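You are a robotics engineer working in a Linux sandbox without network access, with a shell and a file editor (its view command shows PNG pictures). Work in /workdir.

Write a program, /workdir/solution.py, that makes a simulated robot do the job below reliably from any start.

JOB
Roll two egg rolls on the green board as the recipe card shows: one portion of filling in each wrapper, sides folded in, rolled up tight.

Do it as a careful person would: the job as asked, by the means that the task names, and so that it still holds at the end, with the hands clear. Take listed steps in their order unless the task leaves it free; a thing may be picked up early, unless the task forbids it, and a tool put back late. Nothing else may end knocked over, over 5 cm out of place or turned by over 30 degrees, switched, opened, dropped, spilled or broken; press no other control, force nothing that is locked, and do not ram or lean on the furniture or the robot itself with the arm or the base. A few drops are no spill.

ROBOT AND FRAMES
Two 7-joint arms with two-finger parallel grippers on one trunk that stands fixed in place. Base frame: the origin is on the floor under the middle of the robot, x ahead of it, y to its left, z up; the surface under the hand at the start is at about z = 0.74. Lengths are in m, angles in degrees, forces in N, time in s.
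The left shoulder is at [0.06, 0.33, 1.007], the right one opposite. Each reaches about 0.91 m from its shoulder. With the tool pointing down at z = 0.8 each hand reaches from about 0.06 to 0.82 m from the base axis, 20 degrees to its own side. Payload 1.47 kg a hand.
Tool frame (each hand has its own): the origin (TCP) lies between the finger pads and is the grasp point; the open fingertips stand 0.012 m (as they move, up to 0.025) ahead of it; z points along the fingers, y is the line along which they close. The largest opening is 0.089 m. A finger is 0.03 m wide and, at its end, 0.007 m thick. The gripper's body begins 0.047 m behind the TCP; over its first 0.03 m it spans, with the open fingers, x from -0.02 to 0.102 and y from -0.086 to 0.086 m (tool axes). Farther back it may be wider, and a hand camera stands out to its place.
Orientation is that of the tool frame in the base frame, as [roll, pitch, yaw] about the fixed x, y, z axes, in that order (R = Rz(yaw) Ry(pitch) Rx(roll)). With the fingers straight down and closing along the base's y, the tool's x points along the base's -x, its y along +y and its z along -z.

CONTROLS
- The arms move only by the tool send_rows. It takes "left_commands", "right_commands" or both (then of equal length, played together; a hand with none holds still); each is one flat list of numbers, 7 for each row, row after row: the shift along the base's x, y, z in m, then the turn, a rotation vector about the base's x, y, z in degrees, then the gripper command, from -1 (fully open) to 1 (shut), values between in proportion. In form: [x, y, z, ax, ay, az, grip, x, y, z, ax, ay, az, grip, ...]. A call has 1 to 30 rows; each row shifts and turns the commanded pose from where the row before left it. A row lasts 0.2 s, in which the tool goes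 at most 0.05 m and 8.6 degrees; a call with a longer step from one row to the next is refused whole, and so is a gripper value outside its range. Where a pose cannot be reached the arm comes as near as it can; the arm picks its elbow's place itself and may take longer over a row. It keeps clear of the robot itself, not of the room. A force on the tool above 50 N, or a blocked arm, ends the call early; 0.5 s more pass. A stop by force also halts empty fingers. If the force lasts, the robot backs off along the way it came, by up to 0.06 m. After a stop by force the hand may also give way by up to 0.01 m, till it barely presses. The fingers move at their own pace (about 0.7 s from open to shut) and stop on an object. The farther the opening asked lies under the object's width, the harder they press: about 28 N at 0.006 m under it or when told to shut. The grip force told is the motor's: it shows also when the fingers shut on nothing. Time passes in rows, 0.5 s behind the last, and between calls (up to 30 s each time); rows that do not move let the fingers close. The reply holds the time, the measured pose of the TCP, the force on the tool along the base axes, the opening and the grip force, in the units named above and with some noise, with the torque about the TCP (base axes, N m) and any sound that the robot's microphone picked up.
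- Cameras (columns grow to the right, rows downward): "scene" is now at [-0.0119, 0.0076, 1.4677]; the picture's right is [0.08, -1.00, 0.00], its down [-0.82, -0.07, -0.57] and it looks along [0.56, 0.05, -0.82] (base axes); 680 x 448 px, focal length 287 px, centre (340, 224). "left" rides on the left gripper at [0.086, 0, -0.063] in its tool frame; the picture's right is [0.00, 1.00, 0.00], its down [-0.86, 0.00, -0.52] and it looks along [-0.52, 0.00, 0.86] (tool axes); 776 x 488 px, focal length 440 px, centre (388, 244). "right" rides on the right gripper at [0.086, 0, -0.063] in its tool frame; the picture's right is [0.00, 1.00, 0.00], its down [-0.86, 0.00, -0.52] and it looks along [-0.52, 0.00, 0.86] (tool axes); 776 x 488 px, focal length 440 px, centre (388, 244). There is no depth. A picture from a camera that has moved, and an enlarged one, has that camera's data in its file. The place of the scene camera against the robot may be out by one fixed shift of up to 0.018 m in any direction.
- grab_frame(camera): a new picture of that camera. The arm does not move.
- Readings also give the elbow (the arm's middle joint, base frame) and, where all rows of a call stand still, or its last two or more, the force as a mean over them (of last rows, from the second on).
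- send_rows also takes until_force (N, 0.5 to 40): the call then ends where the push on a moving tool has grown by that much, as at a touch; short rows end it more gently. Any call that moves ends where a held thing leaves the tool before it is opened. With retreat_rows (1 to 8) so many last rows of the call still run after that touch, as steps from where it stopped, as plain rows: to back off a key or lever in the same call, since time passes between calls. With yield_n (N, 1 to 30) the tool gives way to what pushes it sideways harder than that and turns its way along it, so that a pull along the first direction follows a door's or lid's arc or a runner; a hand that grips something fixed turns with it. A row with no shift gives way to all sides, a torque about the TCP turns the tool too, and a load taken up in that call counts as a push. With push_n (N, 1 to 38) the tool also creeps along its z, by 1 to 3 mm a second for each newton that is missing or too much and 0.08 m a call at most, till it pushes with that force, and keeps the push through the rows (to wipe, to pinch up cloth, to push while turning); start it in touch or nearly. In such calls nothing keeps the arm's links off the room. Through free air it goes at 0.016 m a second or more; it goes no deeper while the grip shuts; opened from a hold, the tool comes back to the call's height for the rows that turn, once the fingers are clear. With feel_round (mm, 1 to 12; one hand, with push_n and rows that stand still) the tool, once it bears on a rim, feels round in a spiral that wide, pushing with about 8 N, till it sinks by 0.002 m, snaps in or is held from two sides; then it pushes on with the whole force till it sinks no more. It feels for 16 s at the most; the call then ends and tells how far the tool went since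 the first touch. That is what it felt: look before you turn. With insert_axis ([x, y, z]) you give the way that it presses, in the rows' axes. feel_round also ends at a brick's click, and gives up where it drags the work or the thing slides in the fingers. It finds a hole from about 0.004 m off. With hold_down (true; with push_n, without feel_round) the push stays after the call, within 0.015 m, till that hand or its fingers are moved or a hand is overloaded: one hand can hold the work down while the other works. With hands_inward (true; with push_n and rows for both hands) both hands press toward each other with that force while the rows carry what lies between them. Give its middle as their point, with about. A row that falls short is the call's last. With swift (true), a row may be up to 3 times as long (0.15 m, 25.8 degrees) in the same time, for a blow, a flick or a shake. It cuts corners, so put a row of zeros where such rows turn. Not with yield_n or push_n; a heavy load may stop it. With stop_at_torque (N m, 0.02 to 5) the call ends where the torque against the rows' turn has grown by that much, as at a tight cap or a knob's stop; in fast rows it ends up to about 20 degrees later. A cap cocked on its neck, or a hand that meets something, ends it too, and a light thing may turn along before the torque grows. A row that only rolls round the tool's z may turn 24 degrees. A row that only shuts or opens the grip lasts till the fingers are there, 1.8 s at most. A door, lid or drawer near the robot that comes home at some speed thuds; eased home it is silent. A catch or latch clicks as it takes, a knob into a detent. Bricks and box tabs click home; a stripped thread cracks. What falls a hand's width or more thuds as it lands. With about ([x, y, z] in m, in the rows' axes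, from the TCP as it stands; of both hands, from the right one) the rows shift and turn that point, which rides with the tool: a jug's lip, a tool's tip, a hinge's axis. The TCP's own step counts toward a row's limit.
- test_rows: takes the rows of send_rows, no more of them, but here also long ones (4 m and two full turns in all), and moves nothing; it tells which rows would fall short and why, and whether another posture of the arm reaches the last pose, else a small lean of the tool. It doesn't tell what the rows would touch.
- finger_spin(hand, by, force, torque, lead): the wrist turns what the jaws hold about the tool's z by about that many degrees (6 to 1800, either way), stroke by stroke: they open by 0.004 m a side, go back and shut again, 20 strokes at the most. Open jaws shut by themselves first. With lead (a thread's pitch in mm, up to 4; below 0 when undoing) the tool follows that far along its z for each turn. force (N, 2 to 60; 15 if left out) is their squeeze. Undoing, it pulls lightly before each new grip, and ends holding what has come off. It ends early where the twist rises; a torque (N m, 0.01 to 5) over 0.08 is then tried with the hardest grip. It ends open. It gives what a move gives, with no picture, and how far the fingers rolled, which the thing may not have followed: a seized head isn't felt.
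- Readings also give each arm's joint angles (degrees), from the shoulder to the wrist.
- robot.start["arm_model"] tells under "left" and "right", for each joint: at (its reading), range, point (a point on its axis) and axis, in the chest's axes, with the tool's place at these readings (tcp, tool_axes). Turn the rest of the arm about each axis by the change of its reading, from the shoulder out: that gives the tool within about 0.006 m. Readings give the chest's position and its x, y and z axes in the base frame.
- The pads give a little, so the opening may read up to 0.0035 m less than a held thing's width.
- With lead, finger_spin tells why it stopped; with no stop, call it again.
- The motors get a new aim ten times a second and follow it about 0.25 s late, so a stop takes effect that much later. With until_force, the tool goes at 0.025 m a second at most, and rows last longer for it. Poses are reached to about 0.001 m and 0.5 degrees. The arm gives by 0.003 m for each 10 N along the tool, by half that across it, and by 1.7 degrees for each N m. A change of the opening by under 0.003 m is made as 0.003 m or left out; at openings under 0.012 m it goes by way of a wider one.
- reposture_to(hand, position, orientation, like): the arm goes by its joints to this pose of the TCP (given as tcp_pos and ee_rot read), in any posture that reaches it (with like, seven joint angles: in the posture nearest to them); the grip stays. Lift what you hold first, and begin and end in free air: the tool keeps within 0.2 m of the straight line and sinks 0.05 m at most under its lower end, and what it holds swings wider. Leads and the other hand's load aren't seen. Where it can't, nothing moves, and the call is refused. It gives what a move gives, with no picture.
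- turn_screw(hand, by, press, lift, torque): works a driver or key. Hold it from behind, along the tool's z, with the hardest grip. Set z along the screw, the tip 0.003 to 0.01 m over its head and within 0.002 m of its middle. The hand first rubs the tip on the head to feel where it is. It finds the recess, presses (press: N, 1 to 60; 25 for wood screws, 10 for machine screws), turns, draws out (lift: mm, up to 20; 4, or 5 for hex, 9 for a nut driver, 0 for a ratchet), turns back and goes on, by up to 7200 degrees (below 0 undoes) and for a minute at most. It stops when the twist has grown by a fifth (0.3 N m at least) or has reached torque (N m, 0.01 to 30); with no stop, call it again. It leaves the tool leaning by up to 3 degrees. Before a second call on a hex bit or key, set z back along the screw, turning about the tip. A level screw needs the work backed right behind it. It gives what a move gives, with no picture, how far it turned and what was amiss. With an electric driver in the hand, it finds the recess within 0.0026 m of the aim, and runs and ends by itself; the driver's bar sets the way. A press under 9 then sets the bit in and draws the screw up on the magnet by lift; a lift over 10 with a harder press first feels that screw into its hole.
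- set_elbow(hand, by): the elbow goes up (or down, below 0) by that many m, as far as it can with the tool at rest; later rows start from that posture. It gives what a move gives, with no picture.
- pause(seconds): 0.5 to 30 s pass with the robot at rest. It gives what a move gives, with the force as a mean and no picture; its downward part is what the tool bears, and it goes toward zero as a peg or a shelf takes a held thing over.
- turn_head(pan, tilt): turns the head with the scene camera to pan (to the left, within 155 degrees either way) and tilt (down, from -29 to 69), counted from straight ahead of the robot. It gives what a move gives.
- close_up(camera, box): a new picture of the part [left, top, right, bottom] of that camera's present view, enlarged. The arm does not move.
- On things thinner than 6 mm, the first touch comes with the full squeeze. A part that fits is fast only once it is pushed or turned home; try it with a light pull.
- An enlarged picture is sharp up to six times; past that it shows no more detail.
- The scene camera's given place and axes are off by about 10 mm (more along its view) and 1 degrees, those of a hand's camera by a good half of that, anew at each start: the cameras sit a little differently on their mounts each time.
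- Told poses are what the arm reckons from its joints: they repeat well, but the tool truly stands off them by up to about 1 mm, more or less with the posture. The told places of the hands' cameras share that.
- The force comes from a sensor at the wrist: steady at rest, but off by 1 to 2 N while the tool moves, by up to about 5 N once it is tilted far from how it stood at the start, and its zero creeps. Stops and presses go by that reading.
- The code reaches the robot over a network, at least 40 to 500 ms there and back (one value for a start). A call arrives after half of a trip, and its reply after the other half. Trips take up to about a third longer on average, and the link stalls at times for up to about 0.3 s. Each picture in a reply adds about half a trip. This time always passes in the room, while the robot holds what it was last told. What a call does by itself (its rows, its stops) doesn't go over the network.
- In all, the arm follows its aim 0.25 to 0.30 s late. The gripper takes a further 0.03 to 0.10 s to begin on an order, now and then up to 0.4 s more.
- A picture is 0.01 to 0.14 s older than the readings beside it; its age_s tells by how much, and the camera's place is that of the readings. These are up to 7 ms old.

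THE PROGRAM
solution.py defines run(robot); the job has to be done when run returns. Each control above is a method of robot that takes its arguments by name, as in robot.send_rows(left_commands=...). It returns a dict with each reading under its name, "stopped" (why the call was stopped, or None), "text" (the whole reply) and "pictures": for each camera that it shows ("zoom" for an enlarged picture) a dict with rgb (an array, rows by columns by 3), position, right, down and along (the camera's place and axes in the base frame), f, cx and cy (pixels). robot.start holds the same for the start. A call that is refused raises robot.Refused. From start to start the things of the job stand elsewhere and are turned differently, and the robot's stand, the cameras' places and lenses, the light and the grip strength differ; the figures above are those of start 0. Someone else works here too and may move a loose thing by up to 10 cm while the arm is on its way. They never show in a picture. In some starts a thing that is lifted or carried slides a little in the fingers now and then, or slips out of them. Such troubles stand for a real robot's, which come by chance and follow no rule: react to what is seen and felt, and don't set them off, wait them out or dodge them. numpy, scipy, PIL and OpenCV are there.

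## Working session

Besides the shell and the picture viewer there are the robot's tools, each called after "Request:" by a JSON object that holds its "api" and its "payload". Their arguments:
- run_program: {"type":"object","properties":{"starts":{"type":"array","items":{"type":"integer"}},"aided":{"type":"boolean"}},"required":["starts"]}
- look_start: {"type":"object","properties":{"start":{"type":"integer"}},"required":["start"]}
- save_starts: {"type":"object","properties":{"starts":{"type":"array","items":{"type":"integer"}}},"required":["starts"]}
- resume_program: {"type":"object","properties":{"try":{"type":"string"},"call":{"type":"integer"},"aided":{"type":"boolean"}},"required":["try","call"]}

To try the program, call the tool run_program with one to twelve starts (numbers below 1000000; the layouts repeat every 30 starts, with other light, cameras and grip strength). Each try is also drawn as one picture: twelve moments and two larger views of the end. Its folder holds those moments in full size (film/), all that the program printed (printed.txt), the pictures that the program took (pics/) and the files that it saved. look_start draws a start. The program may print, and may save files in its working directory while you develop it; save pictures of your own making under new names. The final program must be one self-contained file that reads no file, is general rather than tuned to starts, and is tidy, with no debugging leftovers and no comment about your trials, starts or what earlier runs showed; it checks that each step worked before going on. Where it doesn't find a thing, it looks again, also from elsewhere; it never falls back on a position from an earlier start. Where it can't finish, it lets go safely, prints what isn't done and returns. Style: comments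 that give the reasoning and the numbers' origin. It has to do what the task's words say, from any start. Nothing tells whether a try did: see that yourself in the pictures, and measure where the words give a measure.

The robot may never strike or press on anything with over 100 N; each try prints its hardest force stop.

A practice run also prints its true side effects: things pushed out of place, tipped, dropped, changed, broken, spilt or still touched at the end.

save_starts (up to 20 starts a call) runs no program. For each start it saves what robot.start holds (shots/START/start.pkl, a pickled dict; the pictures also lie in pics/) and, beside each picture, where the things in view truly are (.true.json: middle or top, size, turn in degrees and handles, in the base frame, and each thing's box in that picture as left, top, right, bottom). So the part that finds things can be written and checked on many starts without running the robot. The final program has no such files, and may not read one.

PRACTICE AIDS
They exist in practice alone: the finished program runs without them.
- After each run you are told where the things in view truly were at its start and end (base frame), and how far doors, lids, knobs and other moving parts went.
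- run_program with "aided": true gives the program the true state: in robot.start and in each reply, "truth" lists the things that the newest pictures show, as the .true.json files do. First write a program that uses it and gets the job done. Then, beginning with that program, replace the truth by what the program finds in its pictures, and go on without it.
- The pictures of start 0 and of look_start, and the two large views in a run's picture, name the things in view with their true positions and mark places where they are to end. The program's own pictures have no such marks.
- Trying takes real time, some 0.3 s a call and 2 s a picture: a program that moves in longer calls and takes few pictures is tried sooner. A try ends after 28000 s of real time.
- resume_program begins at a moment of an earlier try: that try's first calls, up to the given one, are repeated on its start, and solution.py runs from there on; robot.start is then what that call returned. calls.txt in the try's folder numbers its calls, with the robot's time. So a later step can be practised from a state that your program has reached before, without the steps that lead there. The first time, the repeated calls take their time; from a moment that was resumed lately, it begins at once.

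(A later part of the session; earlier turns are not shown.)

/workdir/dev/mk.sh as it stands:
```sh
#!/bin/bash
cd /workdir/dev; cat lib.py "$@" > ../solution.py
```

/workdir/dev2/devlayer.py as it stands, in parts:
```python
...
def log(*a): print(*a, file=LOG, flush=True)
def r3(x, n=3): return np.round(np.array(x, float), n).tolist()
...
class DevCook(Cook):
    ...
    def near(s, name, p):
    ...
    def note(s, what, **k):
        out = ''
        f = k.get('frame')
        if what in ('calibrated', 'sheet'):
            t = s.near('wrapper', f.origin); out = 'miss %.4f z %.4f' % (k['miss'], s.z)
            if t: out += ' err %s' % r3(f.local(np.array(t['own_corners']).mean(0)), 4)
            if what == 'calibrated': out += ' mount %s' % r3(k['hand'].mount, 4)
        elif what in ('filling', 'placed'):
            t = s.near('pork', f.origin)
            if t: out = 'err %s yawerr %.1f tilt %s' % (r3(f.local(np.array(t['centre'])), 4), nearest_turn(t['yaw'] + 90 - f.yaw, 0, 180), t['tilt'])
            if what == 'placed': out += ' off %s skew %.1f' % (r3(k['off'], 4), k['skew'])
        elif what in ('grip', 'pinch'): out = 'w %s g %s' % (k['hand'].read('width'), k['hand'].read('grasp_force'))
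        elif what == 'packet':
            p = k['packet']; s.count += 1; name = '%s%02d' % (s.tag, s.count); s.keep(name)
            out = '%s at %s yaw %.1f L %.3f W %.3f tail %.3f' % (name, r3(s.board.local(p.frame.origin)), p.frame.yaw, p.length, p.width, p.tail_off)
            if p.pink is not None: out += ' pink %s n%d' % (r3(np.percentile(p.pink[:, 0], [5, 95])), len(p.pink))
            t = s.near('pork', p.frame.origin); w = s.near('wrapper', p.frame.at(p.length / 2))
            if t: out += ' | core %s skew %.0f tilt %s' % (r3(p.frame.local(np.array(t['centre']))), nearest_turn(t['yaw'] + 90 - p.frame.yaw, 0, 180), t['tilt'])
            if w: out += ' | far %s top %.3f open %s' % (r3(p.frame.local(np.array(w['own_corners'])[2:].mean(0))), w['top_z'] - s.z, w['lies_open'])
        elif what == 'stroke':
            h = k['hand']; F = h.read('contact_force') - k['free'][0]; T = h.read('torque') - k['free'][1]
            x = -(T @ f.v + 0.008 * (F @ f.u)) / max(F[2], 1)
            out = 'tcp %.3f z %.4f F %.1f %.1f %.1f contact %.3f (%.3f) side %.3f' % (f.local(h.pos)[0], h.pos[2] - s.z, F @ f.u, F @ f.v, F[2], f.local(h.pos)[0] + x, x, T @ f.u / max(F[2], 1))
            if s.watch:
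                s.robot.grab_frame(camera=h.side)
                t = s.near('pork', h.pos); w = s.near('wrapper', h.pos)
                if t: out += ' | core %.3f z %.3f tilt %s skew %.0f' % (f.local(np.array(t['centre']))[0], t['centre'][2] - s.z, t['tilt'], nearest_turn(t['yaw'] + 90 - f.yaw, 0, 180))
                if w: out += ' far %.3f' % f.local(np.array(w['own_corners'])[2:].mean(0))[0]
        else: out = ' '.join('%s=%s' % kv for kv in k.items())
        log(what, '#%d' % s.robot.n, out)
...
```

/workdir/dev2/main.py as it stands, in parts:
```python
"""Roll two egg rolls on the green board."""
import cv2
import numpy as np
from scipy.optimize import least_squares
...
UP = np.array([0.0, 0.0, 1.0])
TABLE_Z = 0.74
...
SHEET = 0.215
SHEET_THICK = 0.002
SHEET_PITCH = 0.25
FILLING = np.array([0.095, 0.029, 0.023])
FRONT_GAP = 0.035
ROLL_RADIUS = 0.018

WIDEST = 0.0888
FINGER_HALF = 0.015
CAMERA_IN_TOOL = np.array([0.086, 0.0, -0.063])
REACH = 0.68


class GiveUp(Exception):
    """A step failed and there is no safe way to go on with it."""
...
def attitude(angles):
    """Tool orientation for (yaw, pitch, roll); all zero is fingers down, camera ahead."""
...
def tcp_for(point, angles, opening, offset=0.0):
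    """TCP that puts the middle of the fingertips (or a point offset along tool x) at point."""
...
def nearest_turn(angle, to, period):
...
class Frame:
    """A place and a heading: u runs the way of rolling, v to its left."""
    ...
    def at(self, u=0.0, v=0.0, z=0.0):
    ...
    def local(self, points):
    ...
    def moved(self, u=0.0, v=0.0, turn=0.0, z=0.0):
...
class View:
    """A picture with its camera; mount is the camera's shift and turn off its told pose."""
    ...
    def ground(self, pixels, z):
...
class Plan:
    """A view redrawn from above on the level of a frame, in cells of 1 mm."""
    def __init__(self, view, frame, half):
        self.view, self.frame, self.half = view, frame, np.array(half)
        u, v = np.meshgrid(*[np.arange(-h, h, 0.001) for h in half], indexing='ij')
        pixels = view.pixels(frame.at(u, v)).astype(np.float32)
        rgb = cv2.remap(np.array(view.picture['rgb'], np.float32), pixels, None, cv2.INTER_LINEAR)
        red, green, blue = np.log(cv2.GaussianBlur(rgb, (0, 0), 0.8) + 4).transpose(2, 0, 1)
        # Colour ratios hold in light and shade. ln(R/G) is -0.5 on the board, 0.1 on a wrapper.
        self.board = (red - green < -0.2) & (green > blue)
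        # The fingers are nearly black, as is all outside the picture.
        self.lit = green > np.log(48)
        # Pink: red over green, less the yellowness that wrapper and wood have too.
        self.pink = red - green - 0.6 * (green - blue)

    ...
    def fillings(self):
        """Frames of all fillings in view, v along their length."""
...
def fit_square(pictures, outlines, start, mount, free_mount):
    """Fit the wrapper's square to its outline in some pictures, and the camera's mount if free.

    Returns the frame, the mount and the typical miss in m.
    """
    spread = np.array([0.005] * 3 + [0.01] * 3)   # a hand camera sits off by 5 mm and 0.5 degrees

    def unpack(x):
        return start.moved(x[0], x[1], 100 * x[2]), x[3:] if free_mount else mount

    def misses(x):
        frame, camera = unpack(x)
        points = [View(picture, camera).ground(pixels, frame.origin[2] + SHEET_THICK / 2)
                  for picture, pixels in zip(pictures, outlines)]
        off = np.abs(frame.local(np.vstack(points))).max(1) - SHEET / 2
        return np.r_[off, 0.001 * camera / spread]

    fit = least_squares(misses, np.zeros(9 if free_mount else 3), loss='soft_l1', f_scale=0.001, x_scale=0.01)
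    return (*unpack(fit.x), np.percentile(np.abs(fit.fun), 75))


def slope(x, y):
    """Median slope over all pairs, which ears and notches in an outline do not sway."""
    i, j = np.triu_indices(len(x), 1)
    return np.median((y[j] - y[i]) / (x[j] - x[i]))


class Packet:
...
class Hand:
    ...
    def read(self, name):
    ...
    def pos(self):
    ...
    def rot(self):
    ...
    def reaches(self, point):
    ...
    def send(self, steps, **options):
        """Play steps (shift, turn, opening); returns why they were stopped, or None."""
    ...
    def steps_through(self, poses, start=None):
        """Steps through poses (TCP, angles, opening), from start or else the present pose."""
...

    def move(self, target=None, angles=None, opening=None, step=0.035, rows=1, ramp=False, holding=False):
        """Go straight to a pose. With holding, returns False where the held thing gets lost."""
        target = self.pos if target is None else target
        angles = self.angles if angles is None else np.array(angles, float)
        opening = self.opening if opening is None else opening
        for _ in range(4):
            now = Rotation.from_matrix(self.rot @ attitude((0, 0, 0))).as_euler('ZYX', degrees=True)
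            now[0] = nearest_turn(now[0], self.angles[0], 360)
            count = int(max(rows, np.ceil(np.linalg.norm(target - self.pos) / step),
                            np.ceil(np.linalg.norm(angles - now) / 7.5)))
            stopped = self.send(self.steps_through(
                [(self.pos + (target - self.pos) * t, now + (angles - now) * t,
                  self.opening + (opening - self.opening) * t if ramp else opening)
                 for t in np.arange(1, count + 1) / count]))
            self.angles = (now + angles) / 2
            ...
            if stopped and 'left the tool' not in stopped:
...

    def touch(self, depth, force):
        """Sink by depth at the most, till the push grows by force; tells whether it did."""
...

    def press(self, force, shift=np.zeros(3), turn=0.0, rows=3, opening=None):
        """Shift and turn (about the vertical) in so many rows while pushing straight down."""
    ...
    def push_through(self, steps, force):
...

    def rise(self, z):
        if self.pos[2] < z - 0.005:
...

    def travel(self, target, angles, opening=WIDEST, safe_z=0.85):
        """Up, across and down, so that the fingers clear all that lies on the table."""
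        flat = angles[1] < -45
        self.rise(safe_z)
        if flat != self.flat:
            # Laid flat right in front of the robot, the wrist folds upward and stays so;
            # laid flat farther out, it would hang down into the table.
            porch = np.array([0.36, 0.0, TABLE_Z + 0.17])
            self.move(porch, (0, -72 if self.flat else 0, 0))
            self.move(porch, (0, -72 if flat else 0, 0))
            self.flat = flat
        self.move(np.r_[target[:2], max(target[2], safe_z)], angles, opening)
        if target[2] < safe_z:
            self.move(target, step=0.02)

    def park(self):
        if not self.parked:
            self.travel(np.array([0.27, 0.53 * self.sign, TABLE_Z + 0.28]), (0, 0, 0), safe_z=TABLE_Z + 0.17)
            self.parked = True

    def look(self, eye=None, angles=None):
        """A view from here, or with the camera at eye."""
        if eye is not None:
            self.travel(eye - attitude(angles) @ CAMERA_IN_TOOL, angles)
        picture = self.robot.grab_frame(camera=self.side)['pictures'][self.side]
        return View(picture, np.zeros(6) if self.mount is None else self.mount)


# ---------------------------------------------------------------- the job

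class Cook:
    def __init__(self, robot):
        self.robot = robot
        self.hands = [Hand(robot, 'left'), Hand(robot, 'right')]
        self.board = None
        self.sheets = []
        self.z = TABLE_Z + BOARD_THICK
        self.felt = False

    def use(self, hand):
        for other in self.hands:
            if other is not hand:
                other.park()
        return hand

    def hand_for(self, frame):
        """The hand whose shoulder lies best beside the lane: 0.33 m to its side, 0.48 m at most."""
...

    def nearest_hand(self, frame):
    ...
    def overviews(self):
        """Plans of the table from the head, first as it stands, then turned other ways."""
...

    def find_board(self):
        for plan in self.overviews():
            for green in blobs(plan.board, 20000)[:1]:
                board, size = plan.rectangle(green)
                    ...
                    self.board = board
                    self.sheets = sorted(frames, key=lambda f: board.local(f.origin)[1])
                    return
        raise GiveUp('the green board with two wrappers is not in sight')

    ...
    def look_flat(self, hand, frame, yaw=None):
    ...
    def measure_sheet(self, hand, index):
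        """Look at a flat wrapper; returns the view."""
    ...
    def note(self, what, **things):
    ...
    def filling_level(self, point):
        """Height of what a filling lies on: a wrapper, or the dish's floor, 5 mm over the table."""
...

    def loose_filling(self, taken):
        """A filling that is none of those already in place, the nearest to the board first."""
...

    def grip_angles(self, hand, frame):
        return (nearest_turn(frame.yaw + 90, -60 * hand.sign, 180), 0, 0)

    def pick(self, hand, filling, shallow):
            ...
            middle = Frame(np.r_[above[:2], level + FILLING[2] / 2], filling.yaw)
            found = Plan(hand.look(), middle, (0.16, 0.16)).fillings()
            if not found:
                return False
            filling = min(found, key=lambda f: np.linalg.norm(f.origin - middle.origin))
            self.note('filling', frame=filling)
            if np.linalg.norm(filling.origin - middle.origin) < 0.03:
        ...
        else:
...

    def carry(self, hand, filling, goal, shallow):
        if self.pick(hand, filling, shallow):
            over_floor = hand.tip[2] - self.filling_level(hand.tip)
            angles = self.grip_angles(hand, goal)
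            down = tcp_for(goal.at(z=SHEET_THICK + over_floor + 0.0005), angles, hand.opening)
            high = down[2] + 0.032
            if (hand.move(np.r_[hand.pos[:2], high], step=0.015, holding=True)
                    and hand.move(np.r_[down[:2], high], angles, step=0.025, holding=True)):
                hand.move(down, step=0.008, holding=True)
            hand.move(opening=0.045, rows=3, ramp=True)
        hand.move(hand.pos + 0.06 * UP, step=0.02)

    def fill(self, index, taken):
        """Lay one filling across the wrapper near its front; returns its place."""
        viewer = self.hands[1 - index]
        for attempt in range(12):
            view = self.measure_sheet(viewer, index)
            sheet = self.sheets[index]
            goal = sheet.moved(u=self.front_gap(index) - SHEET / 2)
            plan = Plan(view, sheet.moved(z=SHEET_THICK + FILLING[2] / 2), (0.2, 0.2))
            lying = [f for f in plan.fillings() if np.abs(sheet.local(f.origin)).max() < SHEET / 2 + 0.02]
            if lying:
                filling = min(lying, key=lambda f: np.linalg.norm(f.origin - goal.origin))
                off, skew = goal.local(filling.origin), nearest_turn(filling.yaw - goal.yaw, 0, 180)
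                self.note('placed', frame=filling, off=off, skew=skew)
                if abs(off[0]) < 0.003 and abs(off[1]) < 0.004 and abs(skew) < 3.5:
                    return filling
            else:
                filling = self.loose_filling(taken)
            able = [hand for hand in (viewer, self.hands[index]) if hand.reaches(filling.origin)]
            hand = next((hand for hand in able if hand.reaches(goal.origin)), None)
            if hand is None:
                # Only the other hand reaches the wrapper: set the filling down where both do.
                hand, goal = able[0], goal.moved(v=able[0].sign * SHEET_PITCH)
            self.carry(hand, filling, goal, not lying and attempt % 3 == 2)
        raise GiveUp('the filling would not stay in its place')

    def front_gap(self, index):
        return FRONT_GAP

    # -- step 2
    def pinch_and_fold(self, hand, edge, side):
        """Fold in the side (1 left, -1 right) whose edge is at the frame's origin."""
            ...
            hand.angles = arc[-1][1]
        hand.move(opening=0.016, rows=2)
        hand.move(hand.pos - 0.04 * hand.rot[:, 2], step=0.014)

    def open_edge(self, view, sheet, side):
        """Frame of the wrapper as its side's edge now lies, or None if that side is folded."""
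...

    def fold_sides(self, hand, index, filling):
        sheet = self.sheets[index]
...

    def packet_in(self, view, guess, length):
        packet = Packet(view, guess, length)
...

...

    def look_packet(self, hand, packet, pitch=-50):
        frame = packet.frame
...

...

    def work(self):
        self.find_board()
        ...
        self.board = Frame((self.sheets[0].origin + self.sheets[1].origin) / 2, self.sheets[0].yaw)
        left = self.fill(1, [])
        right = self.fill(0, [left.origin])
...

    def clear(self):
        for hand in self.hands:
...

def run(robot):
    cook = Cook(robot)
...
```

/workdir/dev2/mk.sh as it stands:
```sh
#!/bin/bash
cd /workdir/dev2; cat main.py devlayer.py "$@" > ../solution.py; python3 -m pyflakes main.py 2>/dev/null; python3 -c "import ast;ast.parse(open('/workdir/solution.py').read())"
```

```bash
cd /workdir/dev2; cp main.py main_v1.py; python3 - <<'E'
s=open('main.py').read()
def rep(a,b):
    global s
    assert s.count(a)==1,(s.count(a),a)
    s=s.replace(a,b)
def between(a,b,new):
    global s
    i=s.index(a); j=s.index(b,i); s=s[:i]+new+s[j:]
rep("FRONT_GAP = 0.035\nROLL_RADIUS = 0.018\n","FRONT_GAP = 0.034\nROLL_RADIUS = 0.019\n")
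rep("REACH = 0.68\n","REACH = 0.68\nWRIST_BEHIND = 0.24\nFLAT_POSTURE = [67, 10, 5, 145, -95, 70, 150]\n")
rep("(green > blue)\n","(green - blue > -0.15)\n")
between("    spread = np.array([0.005] * 3","def slope","""    spread = np.array([0.005] * 3 + [0.01] * 3)   # a hand camera sits off by 5 mm and 0.5 degrees

    def unpack(x):
        return start.moved(x[0], x[1], 100 * x[2]), x[3:] if free_mount else mount

    def misses(x):
        frame, camera = unpack(x)
        points = [View(picture, camera).ground(pixels, frame.origin[2] + SHEET_THICK / 2)
                  for picture, pixels in zip(pictures, outlines)]
        return np.abs(frame.local(np.vstack(points))).max(1) - SHEET / 2

    def costs(x):
        # Neighbouring pixels err alike, so all together count as 60 readings good to 1 mm. Far
        # misses count less.
        off = misses(x) / 0.001
        return np.r_[off / (1 + off ** 2) ** 0.25 * np.sqrt(60 / len(off)), unpack(x)[1] / spread]

    best = least_squares(costs, np.zeros(9 if free_mount else 3), x_scale=0.01).x
    return (*unpack(best), np.percentile(np.abs(misses(best)), 75))


""")
between("    def move(self, target=None","    def touch(","""    def follow(self, route, holding=False):
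        \"\"\"Go along the legs (TCP, angles, opening, metres a row) that route() gives.

        A stop asks route() anew. With holding, returns False where the held thing gets lost.
        \"\"\"
        for _ in range(5):
            turned = Rotation.from_matrix(self.rot @ attitude((0, 0, 0))).as_euler('ZYX', degrees=True)
            turned[0] = nearest_turn(turned[0], self.angles[0], 360)
            self.angles = turned
            poses = [(self.pos, turned, self.opening)]
            for *end, step in route():
                start = poses[-1]
                count = int(max(np.linalg.norm(end[0] - start[0]) / step, np.linalg.norm(end[1] - start[1]) / 7.5,
                                abs(end[2] - start[2]) / 0.015)) + 1
                # Each leg begins with a row at rest, which keeps the lagging arm from cutting corners.
                poses += [tuple(a + (b - a) * t for a, b in zip(start, end))
                          for t in np.linspace(0, 1, count + 1)[len(poses) == 1:]]
            stopped = self.send(self.steps_through(poses[1:]))
            target, angles, _ = poses[-1]
            self.angles = min((pose[1] for pose in poses), key=self.turn_to)
            # Coming off something soft also reads as the loss of a held thing.
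            if stopped and 'left the tool' not in stopped:
                raise GiveUp(f'the {self.side} arm met something: {stopped}')
            if stopped and holding:
                return False
            if not stopped and np.linalg.norm(target - self.pos) < 0.004 and self.turn_to(angles) < 3:
                self.angles = angles
                return True
        raise GiveUp(f'the {self.side} arm does not reach {np.round(target, 3)}')

    def turn_to(self, angles):
        return np.degrees(Rotation.from_matrix(attitude(angles) @ self.rot.T).magnitude())

    def move(self, target=None, angles=None, opening=None, step=0.04, holding=False):
        \"\"\"Go straight to a pose; what is left out stays as it is.\"\"\"
        leg = (self.pos if target is None else target, np.array(self.angles if angles is None else angles, float),
               self.opening if opening is None else opening, step)
        return self.follow(lambda: [leg], holding)

""")
between("    def rise(self, z):","    def park(","""    def travel(self, target, angles, opening=WIDEST, safe_z=0.85):
        \"\"\"Up, across and down, so that the fingers clear all that lies on the table.\"\"\"
        angles = np.array(angles, float)
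        if (angles[1] < -45) != self.flat:
            self.change_posture()

        def route():
            legs = []
            if np.linalg.norm((target - self.pos)[:2]) > 0.004 or self.turn_to(angles) > 3:
                if self.pos[2] < safe_z - 0.005:
                    legs.append((np.r_[self.pos[:2], safe_z], self.angles, self.opening, 0.03))
                legs.append((np.r_[target[:2], max(target[2], safe_z)], angles, opening, 0.04))
            return legs + [(target, angles, opening, 0.02)]

        self.follow(route)

    def change_posture(self):
        \"\"\"Go from fingers down to fingers ahead or back, in the free room in front of the robot.\"\"\"
        porch, ahead = np.array([0.35, 0.0, TABLE_Z + 0.21]), np.array([0.0, -72.0, 0.0])
        self.travel(porch, ahead if self.flat else (0, 0, 0), safe_z=TABLE_Z + 0.15)
        if self.flat:
            self.move(porch, (0, 0, 0))
        else:
            # Left to itself the arm would hang its wrist into the table or swing its elbow back
            # into the camera's mast. This posture has both on top, and rows keep them there.
            try:
                self.reading = self.robot.reposture_to(
                    hand=self.side, position=porch.tolist(), like=FLAT_POSTURE,
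                    orientation=Rotation.from_matrix(attitude(ahead)).as_euler('xyz', degrees=True).tolist())
                self.angles = ahead
            except self.robot.Refused:
                self.move(porch, ahead)
        self.flat = not self.flat

""")
# cook
rep("""        self.felt = False

    def use""","""        self.felt = False
        self.leads = []
        self.searches = itertools.cycle(range(6))
        self.placed = {}

    def use""")
rep("import cv2\n","import itertools\n\nimport cv2\n")
between("    def hand_for(self","    def find_board","""    def nearest_hand(self, point):
        return min(self.hands, key=lambda hand: np.linalg.norm(point - hand.shoulder))

    def overview(self, aim):
        \"\"\"Plan of the table from the head, turned one of four ways (0: as it stands).\"\"\"
        for hand in self.hands:
            hand.park()
        if aim:
            self.robot.turn_head(pan=(0, -25, 25)[aim - 1], tilt=52)
        view = View(self.robot.grab_frame(camera='scene')['pictures']['scene'])
        return Plan(view, Frame([0.52, 0.05, self.z], 0), (0.42, 0.65))

""")
rep("        for plan in self.overviews():\n            for green","        for plan in map(self.overview, range(4)):\n            for green")
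rep("""                    self.sheets = sorted(frames, key=lambda f: board.local(f.origin)[1])
""","""                    self.sheets = sorted(frames, key=lambda f: board.local(f.origin)[1])
                    self.leads = self.free_fillings(plan, board.origin)
""")
between("    def loose_filling","    def grip_angles","""    def free_fillings(self, plan, near):
        \"\"\"The fillings in a plan that are not yet in place and are in reach, the nearest first.\"\"\"
        found = [f for f in plan.fillings()
                 if all(np.linalg.norm((f.origin - other.origin)[:2]) > 0.05 for other in self.placed.values())
                 and any(hand.reaches(f.origin) for hand in self.hands)]
        return sorted(found, key=lambda f: np.linalg.norm(f.origin - near))

    def next_lead(self):
        \"\"\"A place where a filling was seen. With none left, the head and the right hand search in turn.\"\"\"
        for _ in range(7):
            if self.leads:
                return self.leads.pop(0)
            search = next(self.searches)
            if search % 3 == 1:
                # The dish stands at the board's right end.
                spot = self.board.moved(u=-0.1 if search == 1 else 0.03, v=-0.4)
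                plan = Plan(self.look_flat(self.use(self.hands[1]), spot), spot, (0.25, 0.3))
            else:
                plan = self.overview((search + 1) * 2 // 3 - (search == 2))
            self.leads = self.free_fillings(plan, self.board.origin)
        raise GiveUp('no filling in sight')

""")
rep("""            found = Plan(hand.look(), middle, (0.16, 0.16)).fillings()
            if not found:
                return False
            filling = min(found, key=lambda f: np.linalg.norm(f.origin - middle.origin))
""","""            found = self.free_fillings(Plan(hand.look(), middle, (0.16, 0.16)), middle.origin)
            if not found or not hand.reaches(found[0].origin):
                return False
            filling = found[0]
""")
between("    def carry(self","    def front_gap","""    def carry(self, hand, filling, goal, shallow):
        \"\"\"Take the filling to goal; tells whether it arrived in the fingers.\"\"\"
        arrived = False
        if self.pick(hand, filling, shallow):
            over_floor = hand.tip[2] - self.filling_level(hand.tip)
            angles = np.array(self.grip_angles(hand, goal))
            down = tcp_for(goal.at(z=SHEET_THICK + over_floor + 0.0005), angles, hand.opening)
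            high = down[2] + 0.032
            arrived = hand.follow(lambda: [(np.r_[hand.pos[:2], high], hand.angles, hand.opening, 0.015),
                                           (np.r_[down[:2], high], angles, hand.opening, 0.025),
                                           (down, angles, hand.opening, 0.008)], holding=True)
            hand.send([(np.zeros(3), np.zeros(3), opening) for opening in (0.032, 0.038, 0.045)])
        hand.move(hand.pos + 0.06 * UP, step=0.02)
        return arrived

    def fill(self, index):
        \"\"\"See to it that one filling lies across the wrapper near its front; returns the last view.\"\"\"
        self.placed.pop(index, None)
        for attempt in range(12):
            viewer = self.nearest_hand(self.sheets[index].origin)
            view = self.measure_sheet(viewer, index)
            sheet = self.sheets[index]
            goal = sheet.moved(u=self.front_gap(index) - SHEET / 2)
            plan = Plan(view, sheet.moved(z=SHEET_THICK + FILLING[2] / 2), (0.2, 0.2))
            lying = [f for f in self.free_fillings(plan, goal.origin)
                     if np.abs(sheet.local(f.origin)).max() < SHEET / 2 + 0.02]
            if lying:
                filling = lying[0]
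                off, skew = goal.local(filling.origin), nearest_turn(filling.yaw - goal.yaw, 0, 180)
                self.note('placed', frame=filling, off=off, skew=skew)
                if abs(off[0]) < 0.003 and abs(off[1]) < 0.004 and abs(skew) < 3:
                    self.placed[index] = filling
                    return view
            else:
                filling = self.next_lead()
            able = sorted((hand for hand in self.hands if hand.reaches(filling.origin)),
                          key=lambda hand: (not hand.reaches(goal.origin), hand is not viewer))
            hand, shallow = able[0], not lying and attempt % 3 == 2
            if not hand.reaches(goal.origin):
                # Only the other hand reaches the wrapper: set the filling down where both do.
                if self.placed:
                    break
                relay = goal.moved(v=hand.sign * SHEET_PITCH)
                if not self.carry(hand, filling, relay, shallow):
                    continue
                hand, filling, shallow = viewer, relay, False
            self.carry(hand, filling, goal, shallow)
        raise GiveUp('the filling would not stay in its place')

""")
rep("""        hand.move(opening=0.016, rows=2)
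        hand.move(hand.pos - 0.04 * hand.rot[:, 2], step=0.014)
""","""        hand.send([(np.zeros(3), np.zeros(3), 0.016)] * 2)
        hand.move(hand.pos - 0.04 * hand.rot[:, 2], step=0.014)
""")
between("    def fold_sides(","    def packet_in","""    def fold_sides(self, index):
        view = self.fill(index)
        sheet = self.sheets[index]
        hand = self.nearest_hand(sheet.origin)
        along = sheet.local(self.placed[index].origin)[0]
        for side in (-1, 1):
            for attempt in range(4):
                found = self.open_edge(view, sheet, side)
                if found is None:
                    break
                if attempt == 3:
                    raise GiveUp('a side would not stay folded in')
                sheet = found
                self.pinch_and_fold(hand, sheet.moved(along + 0.04, side * SHEET / 2), side)
                view = self.look_flat(hand, sheet)
        packet = self.packet_in(view, sheet.moved(u=-SHEET / 2), SHEET)
        # The flaps stand up over the filling and blur the near end; the far edge is sharp.
        packet.frame, packet.length = packet.frame.moved(u=packet.length - SHEET), SHEET
        for u in (0.185, 0.143, 0.1):
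            self.press_tail(hand, packet.frame.moved(u, packet.tail_off * u / SHEET), 0.085, 8)
        return packet

    def press_tail(self, hand, spot, opening, force):
        \"\"\"Set both fingertips on the flat part of a packet. Leaning the hand adds to its reach.\"\"\"
        excess = np.linalg.norm((spot.origin - hand.shoulder)[:2]) - REACH
        angles = (spot.yaw, -np.clip(excess / 0.003, 0, 30), 0)
        hand.travel(tcp_for(spot.at(z=0.014), angles, opening, FINGER_HALF * (excess > 0) * -1), angles, opening,
                    safe_z=self.z + 0.085)
        hand.touch(0.016, 2.5)
        hand.press(force)

""")
between("    def look_packet(","    def work(","""    def look_packet(self, hand, packet):
        \"\"\"Measure the packet from over its near end, again if it is not where it was thought to be.\"\"\"
        for _ in range(4):
            guess = packet.frame
            view = hand.look(guess.at(u=0.015, z=0.25), (guess.yaw, -50, 0))
            packet = self.packet_in(view, guess, packet.length)
            u, v = guess.local(packet.frame.origin)
            if -0.018 < u < 0.05 and abs(v) < 0.03:
                return packet
        raise GiveUp('the wrapper is out of sight')

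    def drag(self, packet, goal):
        \"\"\"Slide the packet by its tail till its frame is goal.\"\"\"
        frame = packet.frame
        hold = min(0.1, packet.length - 0.012)
        hand = self.use(self.nearest_hand((frame.at(hold) + goal.at(hold)) / 2))
        self.press_tail(hand, frame.moved(u=hold), 0.07, 3)
        shift, turn = goal.at(hold) - frame.at(hold), goal.yaw - frame.yaw
        hand.press(3, shift, turn, rows=int(max(np.linalg.norm(shift) / 0.006, abs(turn) / 1.5)) + 1)
        hand.move(hand.pos + 0.03 * UP, step=0.008)
        packet.frame = goal

    def strain(self, hand, frame, length):
        \"\"\"By how far the wrist would leave its free room in rolling a packet up from frame.\"\"\"
        wrist = frame.at(np.linspace(0, length + 0.05, 4) - WRIST_BEHIND)
        own, other = [np.linalg.norm((wrist - h.shoulder)[:, :2], axis=1) for h in self.hands[::hand.sign]]
        return max(0.28 - own.min(), own.max() - 0.6, 0.22 - other.min(), 0)

    def lane(self, packet, room):
        \"\"\"The hand to roll with, and the nearest place between room (board v) where it can.\"\"\"
        frame, length = packet.frame, packet.length
        far = min(self.board.local(frame.at(length))[0], 0.08)
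        best = (np.inf,)
        for v, turn in itertools.product(np.linspace(*room, 15), range(-16, 17, 2)):
            end = self.board.moved(far, v, turn)
            goal = end.moved(u=-length)
            if room[0] - 0.005 < self.board.local(goal.origin)[1] < room[1] + 0.005:
                way = np.linalg.norm(goal.origin - frame.origin) + np.linalg.norm(end.origin - frame.at(length))
                for hand in self.hands:
                    best = min(best, (way + 20 * self.strain(hand, goal, length), hand, goal), key=lambda b: b[0])
        return best[1:]

    def stroke(self, hand, core, lead, advance, nose, force, opening=0.065, pace=0.0011):
        \"\"\"Roll the packet, whose middle is at core, on by advance under the fingers' sides.\"\"\"
        angles = np.array([core.yaw, nose - 90, 0])
        nose = np.radians(nose)

        def pose(rolled):
            turned = np.arcsin(lead / ROLL_RADIUS) + rolled / ROLL_RADIUS
            contact = min(turned, nose)
            unwound = ROLL_RADIUS * (turned - contact)
            tip = core.at(rolled + ROLL_RADIUS * np.sin(contact) + unwound * np.cos(nose), 0,
                          0.03 + ROLL_RADIUS * np.cos(contact) - unwound * np.sin(nose))
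            return tcp_for(tip, angles, opening, -FINGER_HALF), angles, opening

        poses = [pose(rolled) for rolled in np.linspace(0, advance, int(advance / pace) + 2)]
        steps = hand.steps_through(poses[1:], poses[0])
        hand.travel(poses[0][0] + 0.022 * UP, angles, opening, safe_z=self.z + 0.085)
        hand.send([(np.zeros(3), np.zeros(3), opening)] * 3)
        free = hand.read('contact_force')
        self.note('free', hand=hand)

        def height():
            return (hand.tip - FINGER_HALF * hand.rot[:, 0])[2] - self.z

        hand.move(poses[0][0], step=0.006)
        hand.touch(height() - 0.016, 2.5)
        hand.press(force + free[2], rows=4)
        done = sliding = 0
        while done < len(steps):
            push = hand.read('contact_force') - free
            self.note('stroke', hand=hand, frame=core, height=height())
            sliding = sliding + 1 if -push @ core.u > 0.37 * max(push[2], 3) else 0
            if height() < 0.013 or sliding == 2:
                self.note('abort', done=done, sliding=sliding)
                break
            hand.push_through(steps[done:done + 8], force + free[2])
            done += 8
        else:
            self.note('stroke', hand=hand, frame=core, height=height())
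        hand.move(hand.pos + 0.016 * UP, step=0.002)
        return advance * min(done / len(steps), 1)

    def roll_up(self, packet, room):
        hand, goal = self.lane(packet, room)
        self.note('lane', hand=hand, frame=goal, length=packet.length)
        self.drag(packet, goal)
        for _ in range(9):
            packet = self.look_packet(self.use(hand), packet)
            if packet.length < 0.062:
                return packet
            far = self.board.local(packet.frame.at(packet.length))[0]
            if far > 0.105 or self.strain(hand, packet.frame, packet.length) > 0.045:
                hand, goal = self.lane(packet, room)
                self.note('lane', hand=hand, frame=goal, length=packet.length)
                self.drag(packet, goal)
                packet = self.look_packet(self.use(hand), packet)
            rolled = self.next_stroke(hand, packet)
            packet.frame, packet.length = packet.frame.moved(u=rolled / 2), packet.length - rolled / 2
        raise GiveUp('the roll would not close')

    def next_stroke(self, hand, packet):
        if packet.pink is not None and len(packet.pink) > 200:
            core = np.mean(np.percentile(packet.pink[:, 0], [5, 95]))
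            return self.stroke(hand, packet.frame.moved(u=core), -0.003, 0.066, 9, 11)
        core = 0.026
        return self.stroke(hand, packet.frame.moved(u=core), -0.008, min(0.076, packet.length - core + 0.012), 9, 11)

""")
between("        left = self.fill(1, [])","    def clear(","""        self.fill(1)
        limit = np.clip(-0.045 - self.board.origin[1], -0.18, -0.12)
        room = (-0.19, limit)
        for index in (0, 1):
            try:
                roll = self.roll_up(self.fold_sides(index), room)
                limit = self.board.local(roll.frame.origin)[1]
            except GiveUp as trouble:
                print(f'Not done: the {("right", "left")[index]} roll: {trouble}')
            room = (limit + 0.165, 0.19)

""")
open('main.py','w').write(s)
E
python3 -m pyflakes main.py; grep -n "rise\|rows=" main.py
```

```text
351:    def press(self, force, shift=np.zeros(3), turn=0.0, rows=3, opening=None):
633:        hand.press(4, rows=2)
634:        hand.press(4, -out * (opening - 0.008) / 2, rows=4, opening=0.008)
635:        hand.press(4, rows=1, opening=0.0)
726:        hand.press(3, shift, turn, rows=int(max(np.linalg.norm(shift) / 0.006, abs(turn) / 1.5)) + 1)
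775:        hand.press(force + free[2], rows=4)
python3.13: No module named pyflakes
```

```bash
cd /workdir/dev2; python3 - <<'E'
s=open('main.py').read()
def rep(a,b):
    global s
    assert s.count(a)==1,(s.count(a),a)
    s=s.replace(a,b)
def between(a,b,new):
    global s
    i=s.index(a); j=s.index(b,i); s=s[:i]+new+s[j:]
rep("itertools.cycle(range(6))","""itertools.cycle([(self.overview, 0), (self.survey, -0.1), (self.survey, 0.03),
                                         (self.overview, 1), (self.overview, 2), (self.overview, 3)])""")
between("            search = next(self.searches)","        raise GiveUp('no filling","""            search, where = next(self.searches)
            self.leads = self.free_fillings(search(where), self.board.origin)
""")
rep("    def find_board(self):","""    def survey(self, ahead):
        \"\"\"Plan, from the right hand, of the table beyond the board's right end, where the dish is.\"\"\"
        spot = self.board.moved(ahead, -0.4)
        return Plan(self.look_flat(self.use(self.hands[1]), spot), spot, (0.25, 0.3))

    def find_board(self):""")
between("        hand.travel(tcp_for(spot.at(z=0.014)","        hand.press(force)","""        hand.travel(tcp_for(spot.at(z=0.018), angles, opening), angles, opening, safe_z=self.z + 0.085)
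        hand.touch(0.02, 2.5)
""")
rep("def stroke(self, hand, core, lead, advance,","def stroke(self, hand, core, top, lead, advance,")
rep("0.03 + ROLL_RADIUS * np.cos(contact) - unwound","top + ROLL_RADIUS * (np.cos(contact) - 1) - unwound")
rep("""        hand.travel(poses[0][0] + 0.022 * UP, angles, opening, safe_z=self.z + 0.085)
        hand.send([(np.zeros(3), np.zeros(3), opening)] * 3)
""","""        hand.travel(tcp_for(core.at(lead, 0, 0.068), angles, WIDEST, -FINGER_HALF), angles, safe_z=self.z + 0.085)
        hand.send([(np.zeros(3), np.zeros(3), WIDEST)] * 3)
""")
rep("hand.move(poses[0][0], step=0.006)","hand.move(poses[0][0], opening=opening, step=0.006)")
rep("packet.frame.moved(u=core), -0.003,","packet.frame.moved(u=core), 0.036, -0.003,")
rep("packet.frame.moved(u=core), -0.008,","packet.frame.moved(u=core), 0.048, -0.008,")
open('main.py','w').write(s)
s=open('devlayer.py').read()
between("        elif what == 'stroke':","        else: out = ' '","""        elif what == 'free':
            h = k['hand']; s.free = h.read('contact_force'), h.read('torque'); out = '%s q %s E %s' % (h.side, r3(h.read('joint angles'), 0), r3(h.read('elbow'), 2))
        elif what == 'lane':
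            h = k['hand']; out = '%s near %s turn %.0f strain %.3f' % (h.side, r3(s.board.local(f.origin)), f.yaw - s.board.yaw, s.strain(h, f, k['length']))
        elif what == 'stroke':
            h = k['hand']; F = h.read('contact_force') - s.free[0]; T = h.read('torque') - s.free[1]
            x = -(T @ f.v + 0.008 * (F @ f.u)) / max(F[2], 1)
            out = 'tcp %.3f z %.4f F %.1f %.1f %.1f contact %.3f (%.3f) side %.3f' % (f.local(h.pos)[0], k['height'], F @ f.u, F @ f.v, F[2], f.local(h.pos)[0] + x, x, T @ f.u / max(F[2], 1))
            if s.watch:
                s.robot.grab_frame(camera=h.side)
                t = s.near('pork', h.pos); w = s.near('wrapper', h.pos)
                if t: out += ' | core %.3f z %.3f tilt %s skew %.0f' % (f.local(np.array(t['centre']))[0], t['centre'][2] - s.z, t['tilt'], nearest_turn(t['yaw'] + 90 - f.yaw, 0, 180))
                if w: out += ' far %.3f' % f.local(np.array(w['own_corners'])[2:].mean(0))[0]
""")
between("    def fold_sides(s","def run(","""    def fold_sides(s, index):
        s.tag = 'RL'[index]; s.count = 0; s.index = index; log('==', s.tag)
        return super().fold_sides(index)

""")
open('devlayer.py','w').write(s)
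E
cat > x_a.py <<'E'
class X(DevCook):
    def __init__(s, robot):
        super().__init__(robot)
        rng = np.random.default_rng(int(np.array(robot.start['pictures']['scene']['rgb']).sum()) + 2)
        opts = dict(nose=[7, 11], F=[9, 13], l1=[-.001, -.005], l2=[-.005, -.011])
        flips = {k: rng.integers(2) for k in opts}
        s.P = [{k: v[(flips[k] + i) % 2] for k, v in opts.items()} for i in range(2)]
    def roll_up(s, packet, room):
        s.p = s.P[s.index]; s.strokes = 0; log('PARAMS', s.p)
        return super().roll_up(packet, room)
    def next_stroke(s, hand, packet):
        p = s.p; s.strokes += 1
        if s.strokes > 5: raise GiveUp('stroke limit')
        if packet.pink is not None and len(packet.pink) > 200:
            core = np.mean(np.percentile(packet.pink[:, 0], [5, 95]))
            log('STROKE flip %.3f' % core)
            return s.stroke(hand, packet.frame.moved(u=core), 0.036, p['l1'], 0.066, p['nose'], p['F'])
        core = 0.026
        advance = min(0.076, packet.length - core + 0.012)
        log('STROKE on %.3f' % advance)
        return s.stroke(hand, packet.frame.moved(u=core), 0.048, p['l2'], advance, p['nose'], p['F'])
COOK = X
E
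cat > an.py <<'E'
import sys,re,glob
for d in sorted(glob.glob('/workdir/runs/%s_*'%sys.argv[1]),key=lambda x:int(x.split('start')[1])):
    if len(sys.argv)>2 and d.split('start')[1] not in sys.argv[2:]: continue
    cur=[]
    def flush():
        if cur:
            print('    c0 %d mu'%round(cur[0][2]*1000),' '.join('%d'%(-c[1]*100) for c in cur),'|tilt',' '.join('%s'%c[3] for c in cur),'|c %d Fmin %d'%(round(cur[-1][2]*1000),min(c[4] for c in cur)),end=''); cur.clear()
    for l in open(d+'/log.txt'):
        if l.startswith('stroke'):
            m=re.search(r'z (\S+) F (\S+) (\S+) (\S+)',l); k=re.search(r'core (\S+) z \S+ tilt (\S+)',l)
            cur.append((float(m[1]),float(m[2])/max(1,float(m[4])),float(k[1]) if k else -.099,k[2] if k else '?',float(m[4])))
            continue
        if l.startswith('   .'): continue
        flush()
        if l.startswith('abort'): print(' ABORT',end='')
        if l.startswith('lane'): print(' lane',l.split()[2][0],end='')
        if l.startswith('=='): print('\n'+d.split('_')[-1],l.strip()[3:],end=' ')
        if l.startswith('PARAMS'): print(re.sub(r"[':,{}]",'',l[7:]).strip(),end='')
        if l.startswith('packet') and not re.search(r' [RL]01 ',l):
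            m=re.search(r'(\w\d\d) at .* L (\S+) W (\S+)',l); k=re.search(r'core \[(\S+), (\S+)\] skew (\S+) tilt (\S+)',l); w=re.search(r'far \[(\S+), .* top (\S+)',l)
            print(' ->',m[1],'L%d W%d'%(round(float(m[2])*1000),round(float(m[3])*1000)),('fc%d sk%s t%s'%(round((float(w[1])-float(k[1]))*1000),k[3],k[4]) if k and w else ''))
    flush()
    t=open(d+'/printed.txt').read().strip()
    if t: print('  !!',t[-300:])
E
./mk.sh x_a.py
```

```text
(no output)
```

Request:
{"api": "run_program", "payload": {"starts": [3,10], "aided": true}}

```text
start 3: the program ran to its end; ended at 629 s after 335 calls; force stops 0; side effects: none; picture: runs/035_start3/film.png
truly, at the start (base frame, m): square wrapper middle [0.618, 0.304, 0.753], its own corners [[0.522, 0.422, 0.753], [0.5, 0.208, 0.753], [0.714, 0.186, 0.753], [0.736, 0.4, 0.753]], 100% lying open; square wrapper middle [0.593, 0.055, 0.753], its own corners [[0.497, 0.173, 0.753], [0.475, -0.041, 0.753], [0.689, -0.063, 0.753], [0.711, 0.151, 0.753]], 100% lying open; pork filling portion middle [0.544, -0.243, 0.756], turned -59.0 degrees; pork filling portion middle [0.604, -0.207, 0.756], turned -59.0 degrees; green rolling board middle [0.605, 0.179, 0.746], turned -96.0 degrees; square filling dish middle [0.574, -0.225, 0.746], turned -59.0 degrees; mini egg roll middle [0.54, -0.46, 0.757], turned 0.0 degrees
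truly, at the end (base frame, m): square wrapper middle [0.708, 0.214, 0.771], its own corners [[0.72, 0.245, 0.762], [0.722, 0.197, 0.76], [0.704, 0.214, 0.753], [0.703, 0.217, 0.753]], 13% lying open; square wrapper middle [0.61, -0.002, 0.766], its own corners [[0.62, 0.05, 0.759], [0.6, -0.018, 0.757], [0.674, -0.013, 0.755], [0.671, -0.011, 0.769]], 27% lying open; mini egg roll middle [0.54, -0.512, 0.757], turned 0.0 degrees; mini egg roll middle [0.54, -0.564, 0.757], turned 0.0 degrees; mini egg roll middle [0.54, -0.46, 0.757], turned 0.0 degrees; mini egg roll middle [0.54, -0.616, 0.757], turned 0.0 degrees; rack leg middle [0.53, -0.75, 0.783], turned -90.0 degrees; small baking sheet middle [0.6, -0.538, 0.745], turned -90.0 degrees; rack leg middle [0.53, -0.79, 0.783], turned -90.0 degrees
Not done: the right roll: stroke limit

start 10: the program ran to its end; ended at 652 s after 281 calls; force stops 0; side effects: none; picture: runs/035_start10/film.png
truly, at the start (base frame, m): square wrapper middle [0.398, 0.272, 0.753], its own corners [[0.299, 0.388, 0.753], [0.283, 0.173, 0.753], [0.497, 0.156, 0.753], [0.514, 0.371, 0.753]], 100% lying open; square wrapper middle [0.379, 0.023, 0.753], its own corners [[0.28, 0.138, 0.753], [0.263, -0.076, 0.753], [0.477, -0.093, 0.753], [0.494, 0.122, 0.753]], 100% lying open; pork filling portion middle [0.452, -0.261, 0.756], turned -84.0 degrees; pork filling portion middle [0.522, -0.254, 0.756], turned -84.0 degrees; square filling dish middle [0.487, -0.257, 0.746], turned -84.0 degrees; green rolling board middle [0.388, 0.147, 0.746], turned -94.0 degrees; recipe card middle [0.693, 0.191, 0.873], turned -86.0 degrees; mini egg roll middle [0.46, -0.51, 0.757], turned 0.0 degrees; mini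 egg roll middle [0.34, -0.51, 0.757], turned 0.0 degrees
truly, at the end (base frame, m): square wrapper middle [0.334, 0.207, 0.759], its own corners [[0.238, 0.17, 0.804], [0.265, 0.145, 0.806], [0.422, 0.268, 0.755], [0.423, 0.25, 0.756]], 51% lying open; square wrapper middle [0.381, 0.021, 0.753], its own corners [[0.276, 0.13, 0.753], [0.271, -0.084, 0.753], [0.486, -0.089, 0.753], [0.491, 0.126, 0.753]], 100% lying open; pork filling portion middle [0.274, 0.168, 0.765], turned -58.0 degrees; pork filling portion middle [0.459, -0.249, 0.758], turned -83.0 degrees; green rolling board middle [0.388, 0.147, 0.746], turned -94.0 degrees; square filling dish middle [0.487, -0.258, 0.746], turned -84.0 degrees; recipe card middle [0.693, 0.191, 0.873], turned -86.0 degrees
Not done: the right roll: the filling would not stay in its place
Not done: the left roll: the right arm met something: stopped in row 4 (right hand): the arm was blocked (hand on something outside); the commanded pose is now the measured one
Not done: moving clear: the right arm does not reach [0.35 0.   0.95]
```

```bash
cd /workdir/dev2; python3 an.py 035; grep -hE "^(free|lane)" ../runs/035_*/log.txt
```

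```text
start3 R nose 11 F 9 l1 -0.001 l2 -0.011 lane l -> R02 L212 W104 fc177 sk-2 t1
    c0 0 mu 9 -3 25 18 -6 -5 19 -7 15 |tilt 1 30 52 47 87 114 140 169 177 |c 56 Fmin 4 -> R03 L153 W122 fc125 sk-2 t172
    c0 8 mu 20 |tilt 153 |c 8 Fmin 0 ABORT -> R04 L156 W120 fc120 sk-4 t162
    c0 -7 mu -10 11 4 -1 -4 14 3 3 23 |tilt 165 168 140 118 92 69 38 9 5 |c 59 Fmin 8 -> R05 L98 W123 fc63 sk6 t38
    c0 6 mu 39 49 |tilt 43 47 |c 22 Fmin 3 ABORT -> R06 L109 W122 fc69 sk4 t59
 lane l -> R07 L108 W122 fc69 sk3 t59
    c0 10 mu 26 61 58 |tilt 60 57 56 |c 39 Fmin 8 ABORT -> R08 L108 W123 fc64 sk0 t61
 lane l -> R09 L108 W123 fc64 sk0 t61

start3 L nose 7 F 13 l1 -0.005 l2 -0.005 lane l -> L02 L211 W104 fc178 sk-0 t1
    c0 0 mu 28 8 21 19 20 -23 51 45 |tilt 0 31 54 80 101 138 157 163 |c 53 Fmin 9 ABORT -> L03 L157 W116 fc131 sk0 t163
    c0 -1 mu -5 12 20 17 6 -1 -11 15 28 35 |tilt 168 166 139 113 87 59 34 12 9 25 |c 71 Fmin 10 -> L04 L88 W116 fc64 sk-2 t1
    c0 -2 mu 15 25 30 33 33 4 -24 3 11 21 |tilt 2 24 45 60 68 93 116 135 153 158 |c 76 Fmin 9 -> L05 L56 W121 fc-8 sk1 t149
  !! Not done: the right roll: stroke limit

start10 R 
start10 L nose 7 F 13 l1 -0.001 l2 -0.005 lane r -> L02 L222 W179 fc162 sk23 t1
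 lane r -> L03 L217 W130 
 -> L04 L349 W202 
 -> L05 L270 W243 
  !! e right roll: the filling would not stay in its place
Not done: the left roll: the right arm met something: stopped in row 4 (right hand): the arm was blocked (hand on something outside); the commanded pose is now the measured one
Not done: moving clear: the right arm does not reach [0.35 0.   0.95]
lane #245 right near [-0.127, -0.016] turn 16 strain 0.000
lane #256 right near [-0.134, -0.018] turn 16 strain 0.000
free #275 right q [119.0, -89.0, -120.0, 122.0, -163.0, -31.0, 50.0] E [0.24, -0.56, 0.99]
lane #86 left near [-0.135, -0.175] turn -2 strain 0.000
free #98 left q [60.0, 22.0, -7.0, 141.0, -131.0, 65.0, 168.0] E [0.14, 0.2, 1.26]
free #124 left q [56.0, 24.0, -9.0, 136.0, -137.0, 61.0, 169.0] E [0.16, 0.2, 1.25]
free #133 left q [54.0, 27.0, -9.0, 131.0, -138.0, 59.0, 168.0] E [0.17, 0.19, 1.24]
free #159 left q [51.0, 30.0, -9.0, 125.0, -141.0, 56.0, 168.0] E [0.19, 0.18, 1.23]
lane #168 left near [-0.028, -0.179] turn -6 strain 0.000
free #183 left q [51.0, 28.0, -8.0, 128.0, -143.0, 57.0, 169.0] E [0.18, 0.19, 1.24]
lane #194 left near [-0.027, -0.179] turn -6 strain 0.000
lane #242 left near [-0.127, -0.016] turn 16 strain 0.011
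free #254 left q [55.0, 19.0, -13.0, 153.0, -127.0, 74.0, 175.0] E [0.15, 0.22, 1.27]
free #278 left q [19.0, 22.0, 12.0, 147.0, -140.0, 76.0, 169.0] E [0.2, 0.27, 1.26]
free #306 left q [14.0, 28.0, 9.0, 135.0, -147.0, 70.0, 166.0] E [0.23, 0.28, 1.24]
```

```bash
cd /workdir/runs; grep -vE "^   \." 035_start10/log.txt | cut -c1-190 | tail -42; python3 ../dev/mont.py 4 388 035_start3/R0[2-9].jpg 035_start10/L0[1-4].jpg
```

```text
filling #99 err [0.0, 0.0017] yawerr 2.2 tilt 111
grip #103 w 0.026 g 0.1
sheet #109 miss 0.0005 z 0.7522 err [-0.0007, 0.0009]
filling #114 err [-0.0005, 0.0009] yawerr 1.4 tilt 111
grip #118 w 0.0257 g 0.0
sheet #124 miss 0.0006 z 0.7522 err [-0.0007, 0.0002]
filling #128 err [-0.0008, 0.0009] yawerr 0.3 tilt 111
grip #132 w 0.0248 g 0.1
sheet #138 miss 0.0005 z 0.7522 err [-0.0006, -0.0003]
filling #145 err [-0.0004, 0.0015] yawerr 0.5 tilt 111
grip #149 w 0.0257 g 0.0
sheet #155 miss 0.0005 z 0.7522 err [-0.0006, 0.0002]
filling #160 err [-0.001, 0.0015] yawerr 0.8 tilt 111
grip #164 w 0.0257 g 0.0
sheet #170 miss 0.0006 z 0.7522 err [-0.0008, 0.001]
filling #175 err [-0.0005, 0.0014] yawerr 1.3 tilt 111
grip #179 w 0.0252 g 0.1
sheet #185 miss 0.0006 z 0.7522 err [-0.0008, 0.0012]
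filling #190 err [-0.0009, 0.0018] yawerr 0.1 tilt 111
grip #194 w 0.026 g 0.1
sheet #200 miss 0.0005 z 0.7522 err [-0.0008, 0.0002]
filling #204 err [-0.0006, 0.0012] yawerr 1.1 tilt 111
grip #208 w 0.0257 g 0.2
== L
sheet #214 miss 0.0005 z 0.7522 err [-0.0006, 0.0012]
placed #214 err [-0.0018, 0.0002] yawerr -0.8 tilt 0 off [0.0021, 0.0026] skew 0.9
edge #214 side=-1 edge=[-0.106 -0.106 -0.106 -0.106 -0.106 -0.106 -0.106 -0.106]
pinch #219 w 0.0027 g 28.3
edge #224 side=-1 edge=[-0.051 -0.052 -0.053 -0.053 -0.054 -0.054 -0.054 -0.055]
edge #224 side=1 edge=[0.107 0.107 0.107 0.106 0.106 0.106 0.106 0.105]
pinch #229 w 0.0027 g 27.4
edge #234 side=1 edge=[0.052 0.051 0.051 0.05  0.05  0.049 0.048 0.046]
packet #234 L01 at [-0.11, 0.124] yaw -6.8 L 0.217 W 0.104 tail -0.001 pink [0.03, 0.053] n771 | core [0.037, -0.0] skew 1 tilt 0 | far [0.212, 0.0] top 0.050 open 0.5
PARAMS {'nose': 7, 'F': 13, 'l1': -0.001, 'l2': -0.005}
lane #245 right near [-0.127, -0.016] turn 16 strain 0.000
packet #256 L02 at [-0.119, -0.03] yaw -11.8 L 0.222 W 0.179 tail -0.073 pink [0.009, 0.036] n859 | core [0.022, 0.032] skew 23 tilt 1 | far [0.184, 0.095] top 0.053 open 0.5
lane #256 right near [-0.134, -0.018] turn 16 strain 0.000
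packet #269 L03 at [-0.103, -0.172] yaw 54.8 L 0.217 W 0.130 tail 0.086 pink [0.143, 0.169] n836 | far [0.154, -0.157] top 0.001 open 1.0
packet #271 L04 at [0.007, -0.237] yaw 99.5 L 0.349 W 0.202 tail 0.020 pink [0.273, 0.298] n530 | far [0.088, -0.129] top 0.001 open 1.0
packet #273 L05 at [0.009, -0.233] yaw 90.6 L 0.270 W 0.243 tail -0.015 | far [0.104, -0.112] top 0.001 open 1.0
STROKE on 0.076
free #275 right q [119.0, -89.0, -120.0, 122.0, -163.0, -31.0, 50.0] E [0.24, -0.56, 0.99]
```

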